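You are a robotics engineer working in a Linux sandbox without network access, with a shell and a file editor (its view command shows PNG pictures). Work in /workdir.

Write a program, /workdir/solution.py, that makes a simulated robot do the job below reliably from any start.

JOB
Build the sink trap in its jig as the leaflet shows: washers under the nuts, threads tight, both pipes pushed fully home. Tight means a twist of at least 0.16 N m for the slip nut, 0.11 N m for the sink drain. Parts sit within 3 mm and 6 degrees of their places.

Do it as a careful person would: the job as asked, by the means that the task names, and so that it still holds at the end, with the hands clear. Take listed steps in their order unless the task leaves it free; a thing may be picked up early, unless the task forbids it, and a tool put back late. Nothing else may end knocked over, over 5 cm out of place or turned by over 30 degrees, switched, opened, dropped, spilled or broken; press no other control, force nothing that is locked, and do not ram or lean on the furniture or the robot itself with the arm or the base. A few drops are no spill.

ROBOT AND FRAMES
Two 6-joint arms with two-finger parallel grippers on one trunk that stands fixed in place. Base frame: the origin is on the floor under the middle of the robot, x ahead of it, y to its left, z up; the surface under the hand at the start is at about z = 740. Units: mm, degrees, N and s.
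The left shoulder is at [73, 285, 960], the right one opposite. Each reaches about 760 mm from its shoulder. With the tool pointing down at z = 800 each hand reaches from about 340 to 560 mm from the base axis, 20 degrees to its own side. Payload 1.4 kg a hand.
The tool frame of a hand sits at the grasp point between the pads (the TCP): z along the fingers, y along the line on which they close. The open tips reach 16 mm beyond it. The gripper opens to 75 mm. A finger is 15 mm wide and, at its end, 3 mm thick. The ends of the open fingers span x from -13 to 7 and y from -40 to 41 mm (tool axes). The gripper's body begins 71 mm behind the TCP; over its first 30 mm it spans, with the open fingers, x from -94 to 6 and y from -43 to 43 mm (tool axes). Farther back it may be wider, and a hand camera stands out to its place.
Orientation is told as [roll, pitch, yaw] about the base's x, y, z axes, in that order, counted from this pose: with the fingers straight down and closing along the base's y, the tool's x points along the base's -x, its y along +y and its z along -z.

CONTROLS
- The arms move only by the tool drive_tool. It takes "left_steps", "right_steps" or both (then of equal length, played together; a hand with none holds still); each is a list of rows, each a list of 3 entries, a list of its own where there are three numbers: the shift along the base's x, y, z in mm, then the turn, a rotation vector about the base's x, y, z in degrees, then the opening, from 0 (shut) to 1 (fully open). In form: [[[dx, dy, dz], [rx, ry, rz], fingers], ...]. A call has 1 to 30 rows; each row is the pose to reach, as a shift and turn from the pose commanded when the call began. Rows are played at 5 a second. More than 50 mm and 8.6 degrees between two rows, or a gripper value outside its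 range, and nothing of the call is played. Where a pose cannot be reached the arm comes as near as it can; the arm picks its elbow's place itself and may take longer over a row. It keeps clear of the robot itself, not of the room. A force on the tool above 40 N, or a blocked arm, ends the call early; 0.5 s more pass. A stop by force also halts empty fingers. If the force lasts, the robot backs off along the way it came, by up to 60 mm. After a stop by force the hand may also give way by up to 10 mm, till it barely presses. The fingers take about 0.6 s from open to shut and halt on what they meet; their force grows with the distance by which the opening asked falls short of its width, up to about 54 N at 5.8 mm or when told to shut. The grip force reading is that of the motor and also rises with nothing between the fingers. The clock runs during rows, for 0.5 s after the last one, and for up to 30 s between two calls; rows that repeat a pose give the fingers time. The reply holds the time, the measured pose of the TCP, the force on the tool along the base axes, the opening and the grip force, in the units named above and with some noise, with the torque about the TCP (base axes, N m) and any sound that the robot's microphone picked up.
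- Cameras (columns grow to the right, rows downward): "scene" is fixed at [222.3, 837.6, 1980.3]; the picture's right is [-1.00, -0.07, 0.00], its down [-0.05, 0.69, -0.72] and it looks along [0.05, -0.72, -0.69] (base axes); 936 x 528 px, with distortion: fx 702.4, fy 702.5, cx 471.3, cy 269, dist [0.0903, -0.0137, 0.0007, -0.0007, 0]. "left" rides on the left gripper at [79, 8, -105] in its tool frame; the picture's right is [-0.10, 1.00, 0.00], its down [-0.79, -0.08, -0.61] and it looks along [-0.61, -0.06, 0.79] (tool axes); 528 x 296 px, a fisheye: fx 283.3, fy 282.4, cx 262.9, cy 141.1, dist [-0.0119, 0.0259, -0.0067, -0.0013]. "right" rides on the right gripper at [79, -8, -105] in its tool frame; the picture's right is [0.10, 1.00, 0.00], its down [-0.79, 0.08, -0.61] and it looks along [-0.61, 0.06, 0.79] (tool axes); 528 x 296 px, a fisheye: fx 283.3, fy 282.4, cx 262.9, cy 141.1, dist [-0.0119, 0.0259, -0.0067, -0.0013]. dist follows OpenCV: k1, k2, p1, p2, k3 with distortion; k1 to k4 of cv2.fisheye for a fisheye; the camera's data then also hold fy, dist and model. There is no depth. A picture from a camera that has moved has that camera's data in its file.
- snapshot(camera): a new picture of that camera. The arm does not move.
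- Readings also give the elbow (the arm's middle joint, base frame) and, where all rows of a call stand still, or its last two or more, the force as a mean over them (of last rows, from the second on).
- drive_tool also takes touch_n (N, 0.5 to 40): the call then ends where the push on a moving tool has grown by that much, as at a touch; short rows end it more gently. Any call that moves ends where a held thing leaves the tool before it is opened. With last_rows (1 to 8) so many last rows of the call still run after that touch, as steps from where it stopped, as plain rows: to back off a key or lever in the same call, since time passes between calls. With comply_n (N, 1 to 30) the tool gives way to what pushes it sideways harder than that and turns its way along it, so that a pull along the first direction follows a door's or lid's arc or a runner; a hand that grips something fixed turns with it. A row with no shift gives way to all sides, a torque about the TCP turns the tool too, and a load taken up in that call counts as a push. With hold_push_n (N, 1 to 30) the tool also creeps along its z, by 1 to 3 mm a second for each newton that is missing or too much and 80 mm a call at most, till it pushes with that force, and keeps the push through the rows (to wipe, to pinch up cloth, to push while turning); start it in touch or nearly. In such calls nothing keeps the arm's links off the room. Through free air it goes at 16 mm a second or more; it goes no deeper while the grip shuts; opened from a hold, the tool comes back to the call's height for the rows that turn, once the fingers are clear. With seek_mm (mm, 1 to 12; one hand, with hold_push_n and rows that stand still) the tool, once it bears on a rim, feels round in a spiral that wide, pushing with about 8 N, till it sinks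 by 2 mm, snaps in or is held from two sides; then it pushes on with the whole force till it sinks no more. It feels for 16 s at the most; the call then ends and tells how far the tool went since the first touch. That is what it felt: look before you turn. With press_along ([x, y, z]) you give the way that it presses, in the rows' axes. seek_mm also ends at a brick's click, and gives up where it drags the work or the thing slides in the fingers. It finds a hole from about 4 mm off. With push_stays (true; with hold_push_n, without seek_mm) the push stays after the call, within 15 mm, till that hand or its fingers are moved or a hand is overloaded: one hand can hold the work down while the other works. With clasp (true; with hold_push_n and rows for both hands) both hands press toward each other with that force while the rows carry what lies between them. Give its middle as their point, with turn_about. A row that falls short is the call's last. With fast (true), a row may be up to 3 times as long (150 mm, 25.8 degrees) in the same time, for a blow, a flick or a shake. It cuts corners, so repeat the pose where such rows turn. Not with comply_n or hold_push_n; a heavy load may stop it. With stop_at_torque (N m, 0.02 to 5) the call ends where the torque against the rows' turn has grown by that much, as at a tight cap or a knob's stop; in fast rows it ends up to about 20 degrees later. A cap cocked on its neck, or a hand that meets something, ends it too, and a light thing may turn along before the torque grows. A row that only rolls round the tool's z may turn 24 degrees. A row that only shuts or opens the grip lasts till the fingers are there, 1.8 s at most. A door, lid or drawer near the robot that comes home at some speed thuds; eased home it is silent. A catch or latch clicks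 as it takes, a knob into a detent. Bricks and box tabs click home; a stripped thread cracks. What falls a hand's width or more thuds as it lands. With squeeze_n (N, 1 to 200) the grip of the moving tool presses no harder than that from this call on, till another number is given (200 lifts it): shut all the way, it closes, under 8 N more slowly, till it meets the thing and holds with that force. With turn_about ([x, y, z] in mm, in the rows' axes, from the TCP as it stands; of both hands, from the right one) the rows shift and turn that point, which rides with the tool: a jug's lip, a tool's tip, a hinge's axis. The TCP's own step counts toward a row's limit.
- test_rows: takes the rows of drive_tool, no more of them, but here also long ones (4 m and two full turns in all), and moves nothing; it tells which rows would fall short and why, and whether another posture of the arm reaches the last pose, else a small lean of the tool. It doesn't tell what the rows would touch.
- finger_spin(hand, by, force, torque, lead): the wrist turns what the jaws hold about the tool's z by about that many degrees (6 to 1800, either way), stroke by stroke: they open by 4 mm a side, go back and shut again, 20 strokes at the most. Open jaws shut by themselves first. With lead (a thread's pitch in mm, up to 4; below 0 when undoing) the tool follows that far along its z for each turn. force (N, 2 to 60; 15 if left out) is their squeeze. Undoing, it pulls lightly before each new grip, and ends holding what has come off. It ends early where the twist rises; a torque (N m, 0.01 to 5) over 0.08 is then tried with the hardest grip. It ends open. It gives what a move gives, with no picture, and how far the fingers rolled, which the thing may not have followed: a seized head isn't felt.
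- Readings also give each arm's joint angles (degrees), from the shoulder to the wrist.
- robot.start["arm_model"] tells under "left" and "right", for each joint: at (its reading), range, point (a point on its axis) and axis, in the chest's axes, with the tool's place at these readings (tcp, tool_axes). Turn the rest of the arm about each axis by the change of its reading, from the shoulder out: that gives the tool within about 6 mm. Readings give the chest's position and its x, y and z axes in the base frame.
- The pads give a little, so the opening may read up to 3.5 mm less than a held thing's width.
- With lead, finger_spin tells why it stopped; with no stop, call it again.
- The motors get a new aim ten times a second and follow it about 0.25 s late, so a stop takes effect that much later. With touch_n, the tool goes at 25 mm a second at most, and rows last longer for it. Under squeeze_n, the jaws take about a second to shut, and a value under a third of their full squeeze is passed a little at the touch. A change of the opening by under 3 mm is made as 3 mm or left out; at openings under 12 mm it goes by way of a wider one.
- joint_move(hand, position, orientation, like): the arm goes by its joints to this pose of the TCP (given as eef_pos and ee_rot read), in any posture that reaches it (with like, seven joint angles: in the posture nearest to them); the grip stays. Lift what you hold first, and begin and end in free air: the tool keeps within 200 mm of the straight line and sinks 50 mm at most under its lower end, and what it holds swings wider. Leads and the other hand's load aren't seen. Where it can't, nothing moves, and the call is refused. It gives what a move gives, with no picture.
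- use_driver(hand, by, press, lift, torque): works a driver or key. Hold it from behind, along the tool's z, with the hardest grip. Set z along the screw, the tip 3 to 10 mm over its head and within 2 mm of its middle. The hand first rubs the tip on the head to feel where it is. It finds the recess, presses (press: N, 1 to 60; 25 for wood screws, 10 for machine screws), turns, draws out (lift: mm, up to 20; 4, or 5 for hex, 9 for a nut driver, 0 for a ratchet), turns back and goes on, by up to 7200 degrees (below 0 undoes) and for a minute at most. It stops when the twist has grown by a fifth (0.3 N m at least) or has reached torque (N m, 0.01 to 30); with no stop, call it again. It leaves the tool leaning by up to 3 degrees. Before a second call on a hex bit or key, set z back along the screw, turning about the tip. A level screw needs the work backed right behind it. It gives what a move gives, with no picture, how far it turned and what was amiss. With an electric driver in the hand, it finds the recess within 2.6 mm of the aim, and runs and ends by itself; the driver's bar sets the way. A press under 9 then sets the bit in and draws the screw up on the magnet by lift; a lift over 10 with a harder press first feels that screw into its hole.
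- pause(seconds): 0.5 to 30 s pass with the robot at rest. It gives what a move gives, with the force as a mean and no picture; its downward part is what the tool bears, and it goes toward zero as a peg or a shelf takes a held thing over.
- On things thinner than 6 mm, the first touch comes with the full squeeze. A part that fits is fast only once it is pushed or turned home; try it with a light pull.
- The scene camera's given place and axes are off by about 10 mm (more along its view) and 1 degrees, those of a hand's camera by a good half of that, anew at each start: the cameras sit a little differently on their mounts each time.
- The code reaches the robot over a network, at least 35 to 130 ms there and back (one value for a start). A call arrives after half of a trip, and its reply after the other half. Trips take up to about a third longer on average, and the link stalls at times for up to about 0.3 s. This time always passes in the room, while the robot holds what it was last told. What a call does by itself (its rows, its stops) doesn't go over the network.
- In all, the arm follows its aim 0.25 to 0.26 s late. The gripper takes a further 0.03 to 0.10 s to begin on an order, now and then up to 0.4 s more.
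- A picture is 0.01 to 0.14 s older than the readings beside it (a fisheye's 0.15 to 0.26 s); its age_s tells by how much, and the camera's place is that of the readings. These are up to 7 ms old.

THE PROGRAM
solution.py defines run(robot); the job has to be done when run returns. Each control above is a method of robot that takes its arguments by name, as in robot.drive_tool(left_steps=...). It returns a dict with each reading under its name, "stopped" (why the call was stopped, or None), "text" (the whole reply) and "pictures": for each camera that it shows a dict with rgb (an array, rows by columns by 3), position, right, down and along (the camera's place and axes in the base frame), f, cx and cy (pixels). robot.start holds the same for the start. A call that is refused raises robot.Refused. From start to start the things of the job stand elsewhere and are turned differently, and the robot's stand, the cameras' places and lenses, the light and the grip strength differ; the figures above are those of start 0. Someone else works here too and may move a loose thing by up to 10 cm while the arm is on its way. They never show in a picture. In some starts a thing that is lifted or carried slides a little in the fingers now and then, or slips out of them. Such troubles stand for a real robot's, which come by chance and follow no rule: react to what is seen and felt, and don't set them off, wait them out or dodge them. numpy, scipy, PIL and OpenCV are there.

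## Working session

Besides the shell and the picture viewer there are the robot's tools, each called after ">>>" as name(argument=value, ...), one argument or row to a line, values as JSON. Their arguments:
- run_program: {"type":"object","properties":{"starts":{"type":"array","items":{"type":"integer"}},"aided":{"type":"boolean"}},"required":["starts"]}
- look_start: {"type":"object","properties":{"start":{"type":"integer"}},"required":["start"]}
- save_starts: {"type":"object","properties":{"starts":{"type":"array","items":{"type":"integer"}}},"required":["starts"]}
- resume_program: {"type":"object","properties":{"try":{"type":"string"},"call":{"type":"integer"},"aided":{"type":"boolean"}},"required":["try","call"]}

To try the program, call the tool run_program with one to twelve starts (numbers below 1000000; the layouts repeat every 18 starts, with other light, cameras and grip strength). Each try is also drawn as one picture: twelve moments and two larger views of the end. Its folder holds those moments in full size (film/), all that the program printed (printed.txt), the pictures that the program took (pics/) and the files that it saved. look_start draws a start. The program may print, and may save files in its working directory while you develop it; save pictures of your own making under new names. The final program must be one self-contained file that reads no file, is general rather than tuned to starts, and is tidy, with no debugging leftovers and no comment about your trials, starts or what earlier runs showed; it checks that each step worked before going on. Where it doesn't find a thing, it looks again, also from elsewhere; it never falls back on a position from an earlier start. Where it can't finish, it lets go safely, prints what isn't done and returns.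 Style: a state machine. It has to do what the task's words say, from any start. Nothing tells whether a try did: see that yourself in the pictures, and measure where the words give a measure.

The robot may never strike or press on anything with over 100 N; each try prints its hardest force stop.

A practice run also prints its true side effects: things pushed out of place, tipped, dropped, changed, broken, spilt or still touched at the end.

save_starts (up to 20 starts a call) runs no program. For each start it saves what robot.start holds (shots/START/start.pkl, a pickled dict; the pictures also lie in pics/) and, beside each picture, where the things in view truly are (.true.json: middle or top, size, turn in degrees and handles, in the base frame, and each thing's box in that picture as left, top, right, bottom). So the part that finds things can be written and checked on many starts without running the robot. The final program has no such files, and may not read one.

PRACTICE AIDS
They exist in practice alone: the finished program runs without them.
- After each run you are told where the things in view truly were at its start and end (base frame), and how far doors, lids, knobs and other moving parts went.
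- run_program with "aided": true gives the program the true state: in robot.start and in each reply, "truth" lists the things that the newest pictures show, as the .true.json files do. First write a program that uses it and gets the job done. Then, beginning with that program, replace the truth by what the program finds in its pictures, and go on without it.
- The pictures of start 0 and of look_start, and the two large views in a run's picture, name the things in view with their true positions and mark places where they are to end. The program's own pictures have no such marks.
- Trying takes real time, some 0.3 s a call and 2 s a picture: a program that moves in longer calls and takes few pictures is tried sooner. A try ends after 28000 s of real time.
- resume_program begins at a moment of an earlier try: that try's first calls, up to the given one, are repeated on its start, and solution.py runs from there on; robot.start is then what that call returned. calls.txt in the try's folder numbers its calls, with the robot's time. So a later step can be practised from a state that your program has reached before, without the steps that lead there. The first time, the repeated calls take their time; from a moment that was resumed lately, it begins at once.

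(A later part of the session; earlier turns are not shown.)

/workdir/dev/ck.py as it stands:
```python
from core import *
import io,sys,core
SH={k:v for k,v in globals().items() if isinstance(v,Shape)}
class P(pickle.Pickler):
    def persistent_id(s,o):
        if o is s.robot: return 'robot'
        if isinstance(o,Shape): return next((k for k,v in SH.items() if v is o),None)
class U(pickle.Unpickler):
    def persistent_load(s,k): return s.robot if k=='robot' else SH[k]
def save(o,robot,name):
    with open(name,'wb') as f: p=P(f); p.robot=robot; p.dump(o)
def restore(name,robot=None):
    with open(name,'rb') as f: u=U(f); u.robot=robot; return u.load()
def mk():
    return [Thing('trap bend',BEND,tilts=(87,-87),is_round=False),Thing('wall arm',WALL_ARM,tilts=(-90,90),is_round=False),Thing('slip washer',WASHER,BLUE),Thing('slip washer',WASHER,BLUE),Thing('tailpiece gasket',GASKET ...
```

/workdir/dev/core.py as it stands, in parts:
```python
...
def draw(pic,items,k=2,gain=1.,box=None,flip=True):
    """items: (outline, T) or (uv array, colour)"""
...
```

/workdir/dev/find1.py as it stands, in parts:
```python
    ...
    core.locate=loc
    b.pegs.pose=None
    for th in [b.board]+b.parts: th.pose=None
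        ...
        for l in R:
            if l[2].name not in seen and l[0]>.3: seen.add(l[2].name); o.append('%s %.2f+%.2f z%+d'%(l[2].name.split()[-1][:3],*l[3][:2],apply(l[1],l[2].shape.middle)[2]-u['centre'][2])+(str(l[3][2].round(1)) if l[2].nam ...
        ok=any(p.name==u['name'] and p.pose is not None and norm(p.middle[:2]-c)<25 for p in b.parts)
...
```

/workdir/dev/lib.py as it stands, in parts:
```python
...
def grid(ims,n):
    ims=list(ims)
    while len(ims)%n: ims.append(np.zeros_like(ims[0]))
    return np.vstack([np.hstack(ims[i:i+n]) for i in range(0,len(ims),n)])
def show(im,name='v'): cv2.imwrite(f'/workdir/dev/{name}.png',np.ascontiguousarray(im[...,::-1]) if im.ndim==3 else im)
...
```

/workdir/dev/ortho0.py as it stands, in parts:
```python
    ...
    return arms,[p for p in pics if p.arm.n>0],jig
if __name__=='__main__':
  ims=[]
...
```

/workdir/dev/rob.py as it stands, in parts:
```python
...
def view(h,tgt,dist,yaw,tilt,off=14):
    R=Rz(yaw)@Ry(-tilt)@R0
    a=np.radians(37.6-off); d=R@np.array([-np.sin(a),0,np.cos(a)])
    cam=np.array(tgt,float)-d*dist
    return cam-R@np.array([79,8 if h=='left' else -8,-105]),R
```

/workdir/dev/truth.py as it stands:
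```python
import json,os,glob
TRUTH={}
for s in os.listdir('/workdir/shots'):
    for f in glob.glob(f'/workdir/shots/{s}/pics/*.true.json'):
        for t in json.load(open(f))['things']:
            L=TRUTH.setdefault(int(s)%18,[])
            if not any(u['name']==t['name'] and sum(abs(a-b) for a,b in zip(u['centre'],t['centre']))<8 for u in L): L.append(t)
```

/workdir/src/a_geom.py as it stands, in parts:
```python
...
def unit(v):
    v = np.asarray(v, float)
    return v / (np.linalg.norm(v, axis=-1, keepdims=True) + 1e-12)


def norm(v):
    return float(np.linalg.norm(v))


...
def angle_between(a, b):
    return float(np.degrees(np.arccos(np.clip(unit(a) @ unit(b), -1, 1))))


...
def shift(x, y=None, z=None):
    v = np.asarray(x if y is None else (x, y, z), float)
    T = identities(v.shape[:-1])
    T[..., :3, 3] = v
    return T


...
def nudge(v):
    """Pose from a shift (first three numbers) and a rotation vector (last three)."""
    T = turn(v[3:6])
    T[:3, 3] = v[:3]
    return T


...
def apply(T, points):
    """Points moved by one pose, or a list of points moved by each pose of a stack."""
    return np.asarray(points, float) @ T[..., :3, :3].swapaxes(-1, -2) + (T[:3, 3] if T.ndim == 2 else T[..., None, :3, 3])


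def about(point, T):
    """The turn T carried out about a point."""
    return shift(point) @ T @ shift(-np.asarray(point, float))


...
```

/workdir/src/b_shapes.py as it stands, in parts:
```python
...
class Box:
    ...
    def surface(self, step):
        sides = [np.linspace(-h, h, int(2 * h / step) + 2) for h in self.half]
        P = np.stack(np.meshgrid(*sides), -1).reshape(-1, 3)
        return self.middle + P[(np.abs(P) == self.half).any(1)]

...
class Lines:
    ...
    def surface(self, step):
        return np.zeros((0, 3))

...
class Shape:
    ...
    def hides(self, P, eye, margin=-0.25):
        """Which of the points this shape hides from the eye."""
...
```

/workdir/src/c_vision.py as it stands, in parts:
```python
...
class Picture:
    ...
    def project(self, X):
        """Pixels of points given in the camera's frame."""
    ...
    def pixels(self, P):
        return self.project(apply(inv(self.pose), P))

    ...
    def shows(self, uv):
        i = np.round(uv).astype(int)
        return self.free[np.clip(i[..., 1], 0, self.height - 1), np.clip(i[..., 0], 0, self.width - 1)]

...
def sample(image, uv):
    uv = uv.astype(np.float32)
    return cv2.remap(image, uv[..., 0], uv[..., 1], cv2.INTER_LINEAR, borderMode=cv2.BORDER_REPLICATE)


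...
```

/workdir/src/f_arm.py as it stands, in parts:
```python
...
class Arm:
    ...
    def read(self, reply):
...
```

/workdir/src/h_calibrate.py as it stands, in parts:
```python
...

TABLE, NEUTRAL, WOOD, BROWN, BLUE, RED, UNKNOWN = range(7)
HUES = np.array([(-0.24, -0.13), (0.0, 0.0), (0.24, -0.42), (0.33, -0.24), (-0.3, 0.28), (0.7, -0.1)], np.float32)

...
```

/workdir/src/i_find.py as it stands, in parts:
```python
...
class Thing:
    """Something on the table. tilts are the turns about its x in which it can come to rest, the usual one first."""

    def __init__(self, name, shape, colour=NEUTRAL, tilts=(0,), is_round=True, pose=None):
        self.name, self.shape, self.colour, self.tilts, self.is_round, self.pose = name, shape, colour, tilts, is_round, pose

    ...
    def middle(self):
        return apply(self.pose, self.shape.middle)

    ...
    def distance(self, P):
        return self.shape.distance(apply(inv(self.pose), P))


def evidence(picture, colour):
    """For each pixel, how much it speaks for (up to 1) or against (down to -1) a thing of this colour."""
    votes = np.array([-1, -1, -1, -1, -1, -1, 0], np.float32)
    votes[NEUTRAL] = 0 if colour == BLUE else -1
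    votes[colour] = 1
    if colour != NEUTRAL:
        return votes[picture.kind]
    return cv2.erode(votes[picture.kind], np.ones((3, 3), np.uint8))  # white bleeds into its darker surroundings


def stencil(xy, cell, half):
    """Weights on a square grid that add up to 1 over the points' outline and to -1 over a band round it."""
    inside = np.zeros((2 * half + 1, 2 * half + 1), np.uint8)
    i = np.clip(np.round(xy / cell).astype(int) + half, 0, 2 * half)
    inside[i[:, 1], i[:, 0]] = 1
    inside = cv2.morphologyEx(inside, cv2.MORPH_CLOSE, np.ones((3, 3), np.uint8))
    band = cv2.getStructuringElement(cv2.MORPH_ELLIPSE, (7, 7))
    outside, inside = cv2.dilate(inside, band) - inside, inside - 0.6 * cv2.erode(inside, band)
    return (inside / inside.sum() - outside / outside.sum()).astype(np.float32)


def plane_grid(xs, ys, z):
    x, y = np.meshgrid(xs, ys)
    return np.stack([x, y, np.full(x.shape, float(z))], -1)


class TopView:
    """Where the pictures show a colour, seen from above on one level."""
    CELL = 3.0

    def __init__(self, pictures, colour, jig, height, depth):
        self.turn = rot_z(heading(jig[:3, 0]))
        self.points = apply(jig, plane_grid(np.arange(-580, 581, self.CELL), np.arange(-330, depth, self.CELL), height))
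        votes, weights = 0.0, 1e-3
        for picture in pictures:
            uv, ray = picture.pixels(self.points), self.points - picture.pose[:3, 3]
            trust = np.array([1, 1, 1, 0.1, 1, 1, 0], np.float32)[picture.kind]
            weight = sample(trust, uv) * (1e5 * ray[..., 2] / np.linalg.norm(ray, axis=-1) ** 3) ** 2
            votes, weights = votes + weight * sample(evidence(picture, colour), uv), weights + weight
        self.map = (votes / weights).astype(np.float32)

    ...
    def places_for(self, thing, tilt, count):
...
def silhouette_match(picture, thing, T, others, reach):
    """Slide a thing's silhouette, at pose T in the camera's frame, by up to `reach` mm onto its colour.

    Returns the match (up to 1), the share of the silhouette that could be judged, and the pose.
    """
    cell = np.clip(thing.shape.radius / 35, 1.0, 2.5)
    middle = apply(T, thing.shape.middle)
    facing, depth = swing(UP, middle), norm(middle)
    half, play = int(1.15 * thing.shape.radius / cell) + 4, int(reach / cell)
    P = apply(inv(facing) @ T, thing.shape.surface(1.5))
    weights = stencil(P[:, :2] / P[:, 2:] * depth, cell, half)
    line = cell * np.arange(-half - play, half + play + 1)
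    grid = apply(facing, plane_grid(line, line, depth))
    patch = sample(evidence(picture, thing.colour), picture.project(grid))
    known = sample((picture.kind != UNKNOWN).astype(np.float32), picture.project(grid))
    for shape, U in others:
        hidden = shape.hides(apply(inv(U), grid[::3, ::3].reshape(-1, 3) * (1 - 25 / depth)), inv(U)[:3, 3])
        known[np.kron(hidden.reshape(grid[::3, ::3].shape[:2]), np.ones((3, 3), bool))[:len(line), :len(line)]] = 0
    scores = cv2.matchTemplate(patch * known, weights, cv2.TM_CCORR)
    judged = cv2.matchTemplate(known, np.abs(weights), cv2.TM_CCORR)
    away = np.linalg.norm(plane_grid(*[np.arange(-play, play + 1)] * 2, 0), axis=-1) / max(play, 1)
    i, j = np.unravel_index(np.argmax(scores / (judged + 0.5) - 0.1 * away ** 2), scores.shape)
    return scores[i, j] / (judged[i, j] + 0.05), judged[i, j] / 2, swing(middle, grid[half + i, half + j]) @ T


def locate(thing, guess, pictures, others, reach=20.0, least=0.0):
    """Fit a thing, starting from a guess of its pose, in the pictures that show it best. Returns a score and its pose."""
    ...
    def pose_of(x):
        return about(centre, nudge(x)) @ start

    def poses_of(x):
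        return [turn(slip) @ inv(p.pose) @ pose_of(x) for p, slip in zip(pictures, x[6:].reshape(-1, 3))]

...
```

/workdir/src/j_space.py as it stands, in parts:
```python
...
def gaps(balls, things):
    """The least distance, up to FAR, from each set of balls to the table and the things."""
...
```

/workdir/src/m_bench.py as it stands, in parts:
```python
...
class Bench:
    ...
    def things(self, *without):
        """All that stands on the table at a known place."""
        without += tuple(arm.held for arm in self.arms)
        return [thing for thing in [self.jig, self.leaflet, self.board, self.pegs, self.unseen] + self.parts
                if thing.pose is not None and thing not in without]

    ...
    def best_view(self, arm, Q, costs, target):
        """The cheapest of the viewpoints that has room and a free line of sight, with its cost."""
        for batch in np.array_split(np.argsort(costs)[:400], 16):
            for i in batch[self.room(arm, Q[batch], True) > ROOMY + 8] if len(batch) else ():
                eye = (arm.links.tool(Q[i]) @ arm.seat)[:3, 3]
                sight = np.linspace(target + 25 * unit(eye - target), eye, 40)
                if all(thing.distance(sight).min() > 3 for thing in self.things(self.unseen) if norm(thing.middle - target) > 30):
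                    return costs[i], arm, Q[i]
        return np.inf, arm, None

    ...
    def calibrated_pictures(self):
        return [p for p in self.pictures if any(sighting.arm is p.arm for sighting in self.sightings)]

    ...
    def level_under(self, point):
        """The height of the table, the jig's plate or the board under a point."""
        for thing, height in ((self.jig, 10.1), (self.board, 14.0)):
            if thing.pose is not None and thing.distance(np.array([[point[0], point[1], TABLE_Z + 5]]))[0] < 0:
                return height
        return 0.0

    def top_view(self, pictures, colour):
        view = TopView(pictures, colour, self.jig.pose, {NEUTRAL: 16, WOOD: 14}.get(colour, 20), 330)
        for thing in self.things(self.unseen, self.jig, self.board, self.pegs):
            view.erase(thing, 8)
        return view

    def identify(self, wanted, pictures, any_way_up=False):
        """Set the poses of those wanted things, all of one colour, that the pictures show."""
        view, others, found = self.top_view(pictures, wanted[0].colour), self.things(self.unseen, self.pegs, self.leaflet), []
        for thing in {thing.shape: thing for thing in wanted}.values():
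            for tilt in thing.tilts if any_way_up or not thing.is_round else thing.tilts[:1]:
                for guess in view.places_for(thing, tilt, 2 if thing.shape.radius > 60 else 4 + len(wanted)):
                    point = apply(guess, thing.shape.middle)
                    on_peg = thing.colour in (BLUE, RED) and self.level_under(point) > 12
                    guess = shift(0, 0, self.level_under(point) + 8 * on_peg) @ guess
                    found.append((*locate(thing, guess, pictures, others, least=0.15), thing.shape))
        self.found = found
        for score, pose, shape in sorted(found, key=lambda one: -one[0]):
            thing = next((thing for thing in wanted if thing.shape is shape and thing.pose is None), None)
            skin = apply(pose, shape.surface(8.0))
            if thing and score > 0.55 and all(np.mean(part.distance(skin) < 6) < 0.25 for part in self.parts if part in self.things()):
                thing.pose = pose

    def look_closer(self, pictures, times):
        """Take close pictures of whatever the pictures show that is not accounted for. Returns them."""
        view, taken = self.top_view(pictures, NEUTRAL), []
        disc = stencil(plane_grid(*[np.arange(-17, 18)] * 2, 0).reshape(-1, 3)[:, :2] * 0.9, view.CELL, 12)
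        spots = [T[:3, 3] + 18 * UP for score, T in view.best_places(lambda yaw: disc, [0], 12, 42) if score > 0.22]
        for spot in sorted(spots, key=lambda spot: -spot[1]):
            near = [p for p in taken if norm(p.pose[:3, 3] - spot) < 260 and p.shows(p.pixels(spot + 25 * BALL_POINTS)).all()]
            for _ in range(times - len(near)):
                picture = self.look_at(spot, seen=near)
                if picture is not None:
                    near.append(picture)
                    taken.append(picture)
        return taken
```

```bash
cd /workdir; python - <<'E'
s=open('src/i_find.py').read()
a=s.index("def evidence"); b=s.index("def plane_grid")
s=s[:a]+'''def evidence(picture, colour):
    """For each pixel, how much it speaks for (up to 1) or against (down to -1) a thing of this colour."""
    votes = np.array([-1, -1, -1, -1, -1, -1, 0], np.float32)
    votes[NEUTRAL] = 0 if colour == BLUE else -1
    votes[NEUTRAL if colour in (WHITE, CHROME) else colour] = 1
    if colour == WHITE:  # white bleeds into its darker surroundings
        return cv2.erode(votes[picture.kind], np.ones((3, 3), np.uint8))
    return votes[picture.kind]


def stencil(xy, cell, half, sure=slice(None)):
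    """Weights on a square grid that add up to 1 over the sure points and to -1 over a band round all of them."""
    def covered(points):
        mask = np.zeros((2 * half + 1, 2 * half + 1), np.uint8)
        i = np.clip(np.round(points / cell).astype(int) + half, 0, 2 * half)
        mask[i[:, 1], i[:, 0]] = 1
        return cv2.morphologyEx(mask, cv2.MORPH_CLOSE, np.ones((3, 3), np.uint8))

    whole, band = covered(xy), cv2.getStructuringElement(cv2.MORPH_ELLIPSE, (7, 7))
    outside, inside = cv2.dilate(whole, band) - whole, covered(xy[sure]) * (1 - 0.6 * cv2.erode(whole, band))
    return (inside / inside.sum() - outside / outside.sum()).astype(np.float32)


def seen_from_above(P):
    """Which of a surface's points are uppermost."""
    cells = np.round((P[:, :2] - P[:, :2].min(0)) / 2.5).astype(int)
    top = np.full(cells.max(0) + 1, -np.inf)
    np.maximum.at(top, tuple(cells.T), P[:, 2])
    return P[:, 2] > top[tuple(cells.T)] - 2


def shine(picture, shape, T):
    """How much lighter than the table the lighter parts of a thing are; this tells white plastic from chrome."""
    P = shape.surface(3.0)
    uv = picture.project(apply(T, P[~shape.hides(P, inv(T)[:3, 3])]))
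    uv, green = uv[picture.shows(uv)], picture.rgb[..., 1] + np.float32(4)
    if len(uv) < 10 or not np.any(picture.kind == TABLE):
        return 0.55
    return float(np.log(np.percentile(sample(green, uv[None]), 80) / np.median(green[picture.kind == TABLE])))


'''+s[b:]
s=s.replace('''    weights = stencil(P[:, :2] / P[:, 2:] * depth, cell, half)
''','''    mirrors_no_table = seen_from_above(apply(picture.pose @ facing, P)) if thing.colour == CHROME else slice(None)
    weights = stencil(P[:, :2] / P[:, 2:] * depth, cell, half, mirrors_no_table)
''')
a=s.index("    L=[]\n")
s=s[:a]+'''    light = np.average([shine(p, shape, T) for p, T in zip(pictures, poses_of(x))], weights=weights)
    doubt = {WHITE: 0.6 - light, CHROME: light - 0.5}.get(thing.colour, 0.0)
    locate.last = (match, support, np.array(light))
    return (match + support) / 2 - 0.5 * max(doubt, 0.0), pose_of(x)
'''
s=s.replace("colour=NEUTRAL, tilts","colour=CHROME, tilts")
open('src/i_find.py','w').write(s)
s=open('src/h_calibrate.py').read()
s=s.replace("RED, UNKNOWN = range(7)","RED, UNKNOWN = range(7)\nWHITE, CHROME = 7, 8  # two kinds of NEUTRAL")
open('src/h_calibrate.py','w').write(s)
s=open('src/m_bench.py').read()
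s=s.replace("{NEUTRAL: 16, WOOD: 14}.get(colour, 20)","20 if colour in (BLUE, RED) else 15")
s=s.replace("def identify(self, wanted, pictures, any_way_up=False):","def identify(self, wanted, pictures):").replace('''those wanted things, all of one colour, that''','''those wanted things that''')
s=s.replace('''        view, others, found = self.top_view(pictures, wanted[0].colour), self.things(self.unseen, self.pegs, self.leaflet), []
''','''        views = {colour: self.top_view(pictures, colour) for colour in {thing.colour for thing in wanted}}
        others, found = self.things(self.unseen, self.pegs, self.leaflet), []
''').replace("thing.tilts if any_way_up or not thing.is_round else thing.tilts[:1]","thing.tilts").replace("in view.places_for(","in views[thing.colour].places_for(")
s=s.replace('''                    found.append((*locate(thing, guess, pictures, others, least=0.15), thing.shape))
        self.found = found
''','''                    score, pose = locate(thing, guess, pictures, others, least=0.25)
                    found.append((score - 0.04 * (tilt != thing.tilts[0]), pose, thing.shape))
''').replace("score > 0.55 and","score > 0.5 and")
open('src/m_bench.py','w').write(s)
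s=open('dev/ck.py').read()
s=s[:s.index("def mk")]+'''def mk():
    return [Thing('trap bend',BEND,WHITE,(87,-87),False),Thing('wall arm',WALL_ARM,WHITE,(-90,90),False),Thing('slip washer',WASHER,BLUE),Thing('slip washer',WASHER,BLUE),Thing('tailpiece gasket',GASKET,RED,(0,180)),Thing('chrome tailpiece',TAILPIECE,tilts=(90,79,0)),Thing('slip nut',NUT,WHITE,(0,180,90)),Thing('slip nut',NUT,WHITE,(0,180,90)),Thing('sink drain',DRAIN,tilts=(0,180,76)),Thing('wall flange',FLANGE,tilts=(0,180)),Thing('drain strainer',STRAINER,tilts=(0,35,69))]
'''
open('dev/ck.py','w').write(s)
E
cd dev; sed -i "s/    b.pegs.pose=None/    b.pegs.pose=None; b.parts=mk()/; s/z%+d'%(l\[2\].name.split()\[-1\]\[:3\],\*l\[3\]\[:2\],/%d° z%+d'%(l[2].name.split()[-1][:3],*l[3][:2],angle_between(l[1][:3,2],UP),/" find1.py;  python find1.py 7 9  > a.txt & python find1.py 15 17 2 > b.txt; wait; cat a.txt b.txt
```

```text
7 board 0.62 0.72
   fla ok fla 0.70+0.76 3° z+00.3 | dra 0.67+0.45 1° z-13 | str 0.41+0.46 36° z+6
   str BAD str 0.31+0.38 68° z-60.1
   nut ok nut 0.70+0.77 1° z+30.8 | dra 0.59+0.43 3° z-13 | fla 0.68+0.41 7° z+2
   nut ok nut 0.80+0.80 2° z+50.7 | fla 0.64+0.55 7° z+1 | dra 0.58+0.40 4° z-14
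   tai ok tai 0.83+0.74 90° z-60.4 | str 0.42+0.36 35° z-3 | dra 0.40+0.32 4° z-19
   dra ok dra 0.84+0.88 0° z+10.4 | fla 0.55+0.51 174° z+8 | str 0.35+0.47 67° z+2
  time 19
9 board 0.59 0.72
   fla ok fla 0.80+0.68 1° z-10.4 | dra 0.63+0.40 1° z-8 | str 0.30+0.50 34° z+19
   str ok str 0.65+0.79 0° z-20.1 | fla 0.37+0.46 177° z-11 | dra 0.43+0.34 73° z-11
   nut ok nut 0.79+0.83 1° z-20.7 | fla 0.56+0.50 178° z-9 | dra 0.63+0.39 3° z-15
   nut ok nut 0.75+0.62 0° z-40.8 | dra 0.61+0.46 8° z-15 | fla 0.60+0.46 177° z-6
   tai ok tai 0.51+0.82 90° z-10.2 | str 0.34+0.36 5° z-1 | dra 0.24+0.36 0° z-11
   dra ok dra 0.80+0.80 0° z-30.4 | fla 0.61+0.65 179° z+6 | str 0.37+0.48 0° z-2
  time 18
15 board 0.59 0.67
   fla ok fla 0.85+0.76 1° z-20.3 | dra 0.72+0.51 3° z-18 | str 0.43+0.49 33° z-1
   str ok str 0.79+0.85 0° z-10.2 | dra 0.44+0.44 176° z-17 | tai 0.29+0.36 79° z-10
   nut ok nut 0.81+0.78 2° z+00.7 | fla 0.64+0.58 4° z+0 | dra 0.63+0.48 5° z-13
   nut ok nut 0.81+0.88 1° z+10.8 | dra 0.66+0.44 4° z-11 | fla 0.62+0.55 6° z-1
   tai BAD tai 0.56+0.34 91° z-30.3 | str 0.43+0.32 67° z-3 | nut 0.40+0.43 90° z-11
   dra ok dra 0.39+0.87 0° z+00.4 | fla 0.27+0.41 178° z+0
  time 19
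17 board 0.53 0.68
   fla ok fla 0.73+0.73 3° z-80.3 | dra 0.58+0.46 7° z-18 | str 0.26+0.42 69° z+2
   str ok str 0.64+0.91 1° z-40.3 | dra 0.63+0.34 77° z-4 | tai 0.45+0.42 1° z+1
   nut ok nut 0.80+0.80 2° z-30.7 | dra 0.68+0.41 2° z-19 | fla 0.50+0.47 178° z-6
   nut ok nut 0.81+0.83 0° z-10.7 | fla 0.54+0.58 177° z-9 | dra 0.66+0.24 2° z-13
   tai ok tai 0.79+0.76 90° z-10.3 | str 0.45+0.50 35° z-3 | dra 0.36+0.25 76° z-1
   dra ok dra 0.81+0.90 0° z-10.2 | fla 0.65+0.64 179° z+10 | str 0.33+0.48 34° z+14
  time 18
2 board 0.51 0.60
   fla ok fla 0.84+0.78 0° z-40.3 | dra 0.53+0.40 177° z+12 | nut 0.48+0.53 3° z+2
   str ok str 0.80+0.79 0° z+00.2 | dra 0.47+0.22 70° z-5
   nut ok nut 0.73+0.68 1° z+10.8 | fla 0.64+0.53 4° z-1 | dra 0.65+0.42 3° z-14
   nut ok nut 0.68+0.86 2° z+50.7 | dra 0.59+0.54 5° z-8 | fla 0.45+0.52 2° z+0
   tai ok tai 0.71+0.84 88° z+00.3 | dra 0.36+0.39 7° z-11 | str 0.36+0.36 33° z+6
   dra ok dra 0.85+0.85 0° z-20.4 | fla 0.62+0.66 179° z+8 | tai 0.54+0.34 93° z-11
  time 19
```

```bash
cd /workdir/dev; cat > v1.py <<'E'
from ck import *
PAL=np.array([(0,90,0),(255,255,255),(230,170,40),(110,50,20),(0,60,255),(255,0,0),(60,60,60)],np.uint8)
ims=[]
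for st,c in((7,(587,-28,760)),(15,(433,-43,762))):
  b=restore(f'../runs/014_start{st}/bench.pkl'); c=np.array(c,float)
  P=sorted([p for p in b.pictures if p.shows(p.pixels(c))],key=lambda p:norm(p.pose[:3,3]-c))[:3]
  for p in P:
    ims.append(draw(p,[],2,box=(p.pixels(c),130,110))); q=copy.copy(p); q.rgb=PAL[p.kind]; ims.append(draw(q,[],2,box=(p.pixels(c),130,110))); print(st,round(norm(p.pose[:3,3]-c)))
show(grid(ims,6))
E
python v1.py
```

```text
7 239
7 247
7 263
15 214
15 215
15 220
```

View /workdir/dev/v.png

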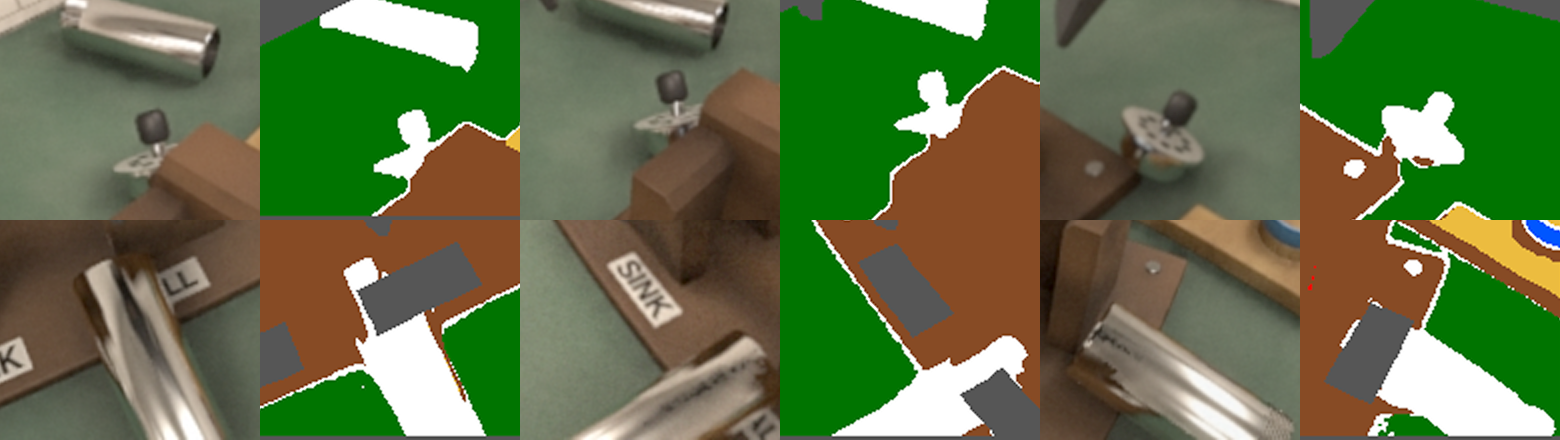

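```bash
cd /workdir; python - <<'E'
s=open('src/m_bench.py').read()
a=s.index("    def identify"); b=s.index("    def look_closer")
s=s[:a]+'''    def judge(self, thing, guess, pictures, reach=20.0, least=0.25):
        """Fit a loose thing from a guess. Its score suffers if it would hover, or sink into something."""
        others = self.things(self.unseen, self.leaflet, thing)
        score, pose = locate(thing, guess, pictures, [other for other in others if other is not self.pegs], reach, least)
        skin = apply(pose, thing.shape.surface(3.0))
        gap = gaps(np.hstack([skin, 0 * skin[:, :1]]), others)
        return score - 0.015 * max(abs(gap) - 5, 0), pose

    def polish(self, thing, score, pose, pictures):
        """Try to better a weak fit by starting again from poses near it."""
        for _ in range(30):
            if score > 0.72:
                break
            jolt = nudge(self.chance.normal(size=6) * [4, 4, 3, 12, 12, 15] * self.chance.uniform(0.3, 1.3))
            guess = about(apply(pose, thing.shape.middle), jolt) @ pose
            score, pose = max((score, pose), self.judge(thing, guess, pictures, 12.0), key=lambda fitted: fitted[0])
        return score, pose

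    def identify(self, wanted, pictures):
        """Set the poses of those wanted things that the pictures show."""
        views, found = {colour: self.top_view(pictures, colour) for colour in {thing.colour for thing in wanted}}, []
        for kind in {thing.shape: thing for thing in wanted}.values():
            for tilt in kind.tilts:
                for guess in views[kind.colour].places_for(kind, tilt, 2 if kind.shape.radius > 60 else 3 + len(wanted)):
                    level = 0 if kind is self.board else self.level_under(apply(guess, kind.shape.middle))
                    on_peg = kind.colour in (BLUE, RED) and level > 12
                    score, pose = self.judge(kind, shift(0, 0, level + 8 * on_peg) @ guess, pictures)
                    found.append((score - 0.04 * (tilt != kind.tilts[0]), pose, kind.shape))

        def is_vacant(pose, shape):
            return all(np.mean(part.distance(apply(pose, shape.surface(8.0))) < 6) < 0.25 for part in self.parts if part in self.things())

        tried = []
        for score, pose, shape in sorted(found, key=lambda one: -one[0]):
            thing = next((thing for thing in wanted if thing.shape is shape and thing.pose is None), None)
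            if thing and score > 0.25 and tried.count(shape) < 4 and is_vacant(pose, shape):
                tried.append(shape)
                if shape.radius < 60:
                    score, pose = self.polish(thing, score, pose, pictures)
                if score > 0.52:
                    thing.pose, thing.score = pose, score

'''+s[b:]
s=s.replace("thing.distance(sight).min() > 3","thing.distance(sight).min() > 9").replace("target + 25 * unit(eye - target)","target + 35 * unit(eye - target)")
open('src/m_bench.py','w').write(s)
E
cd dev; cat > find1.py <<'E'
from ck import *
from truth import *
def report(b,s):
    A=np.array([(u['centre'][:2],p.middle[:2]) for p in b.parts[:1]+b.parts[4:5] for u in TRUTH[s] if u['name']==p.name and p.pose is not None],float); M=cv2.estimateAffinePartial2D(A[:,0].copy(),A[:,1].copy())[0]; o=[]
    for p in [b.board]+b.parts:
        n=p.name.split()[-1][:3]; U=[u for u in TRUTH[s] if u['name']==p.name]
        if p.pose is None: o.append(n+' MISSING'); continue
        if not U: continue
        u=min(U,key=lambda u:norm(M@np.append(u['centre'][:2],1)-p.middle[:2])); d=norm(M@np.append(u['centre'][:2],1)-p.middle[:2]); t=angle_between(p.pose[:3,2],UP)
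        o.append('%s %.2f'%(n,p.score)+(' OFF%d'%d if d>(32 if n in('arm','boa') else 12) else '')+(' z%+d'%(p.middle[2]-u['centre'][2]) if abs(p.middle[2]-u['centre'][2])>5 and n!='boa' else '')+(' t%d/%d'%(t,u['tilt']) if min(abs(t-u['tilt']),abs(180-t-u['tilt']) if n=='tai' else 999)>5 else ''))
    print(s,' '.join(o))
if __name__=='__main__':
  for s in map(int,sys.argv[1:]):
    b=restore(sorted(glob.glob(f'../runs/0??_start{s}/bench.pkl'))[-1]); t=time.time(); P=b.calibrated_pictures()
    b.pegs.pose=b.board.pose=None; b.parts=mk()
    b.identify([b.board],P); b.pegs.pose=b.board.pose
    b.identify(b.parts[:5],P); b.identify(b.parts[5:],P); report(b,s); print('  time',round(time.time()-t))
E
python find1.py 7 9  > a.txt & python find1.py 15 17 2 > b.txt; wait; cat a.txt b.txt
```

```text
7 boa 0.65 ben 0.88 arm 0.82 was 0.68 was 0.66 gas 0.82 tai 0.75 z-6 nut 0.80 z+5 nut 0.74 dra 0.86 fla 0.73 OFF15 str 0.73
  time 25
9 boa 0.65 ben 0.87 arm 0.81 was 0.75 was 0.73 gas 0.74 tai 0.67 nut 0.81 nut 0.73 dra 0.80 fla 0.74 str 0.72
  time 21
15 boa 0.61 ben 0.81 arm 0.86 was 0.77 was 0.69 gas 0.76 tai 0.67 nut 0.85 nut 0.79 dra 0.66 fla 0.81 str 0.82
  time 26
17 boa 0.60 ben 0.86 arm 0.83 z+8 was 0.69 was 0.69 gas 0.75 tai 0.77 nut 0.82 nut 0.80 dra 0.86 fla 0.70 z-7 str 0.78
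  time 24
2 boa 0.55 ben 0.90 arm 0.80 was 0.74 was 0.71 gas 0.74 tai 0.77 nut 0.77 z+5 nut 0.73 dra 0.85 fla 0.81 str 0.79
  time 21
```

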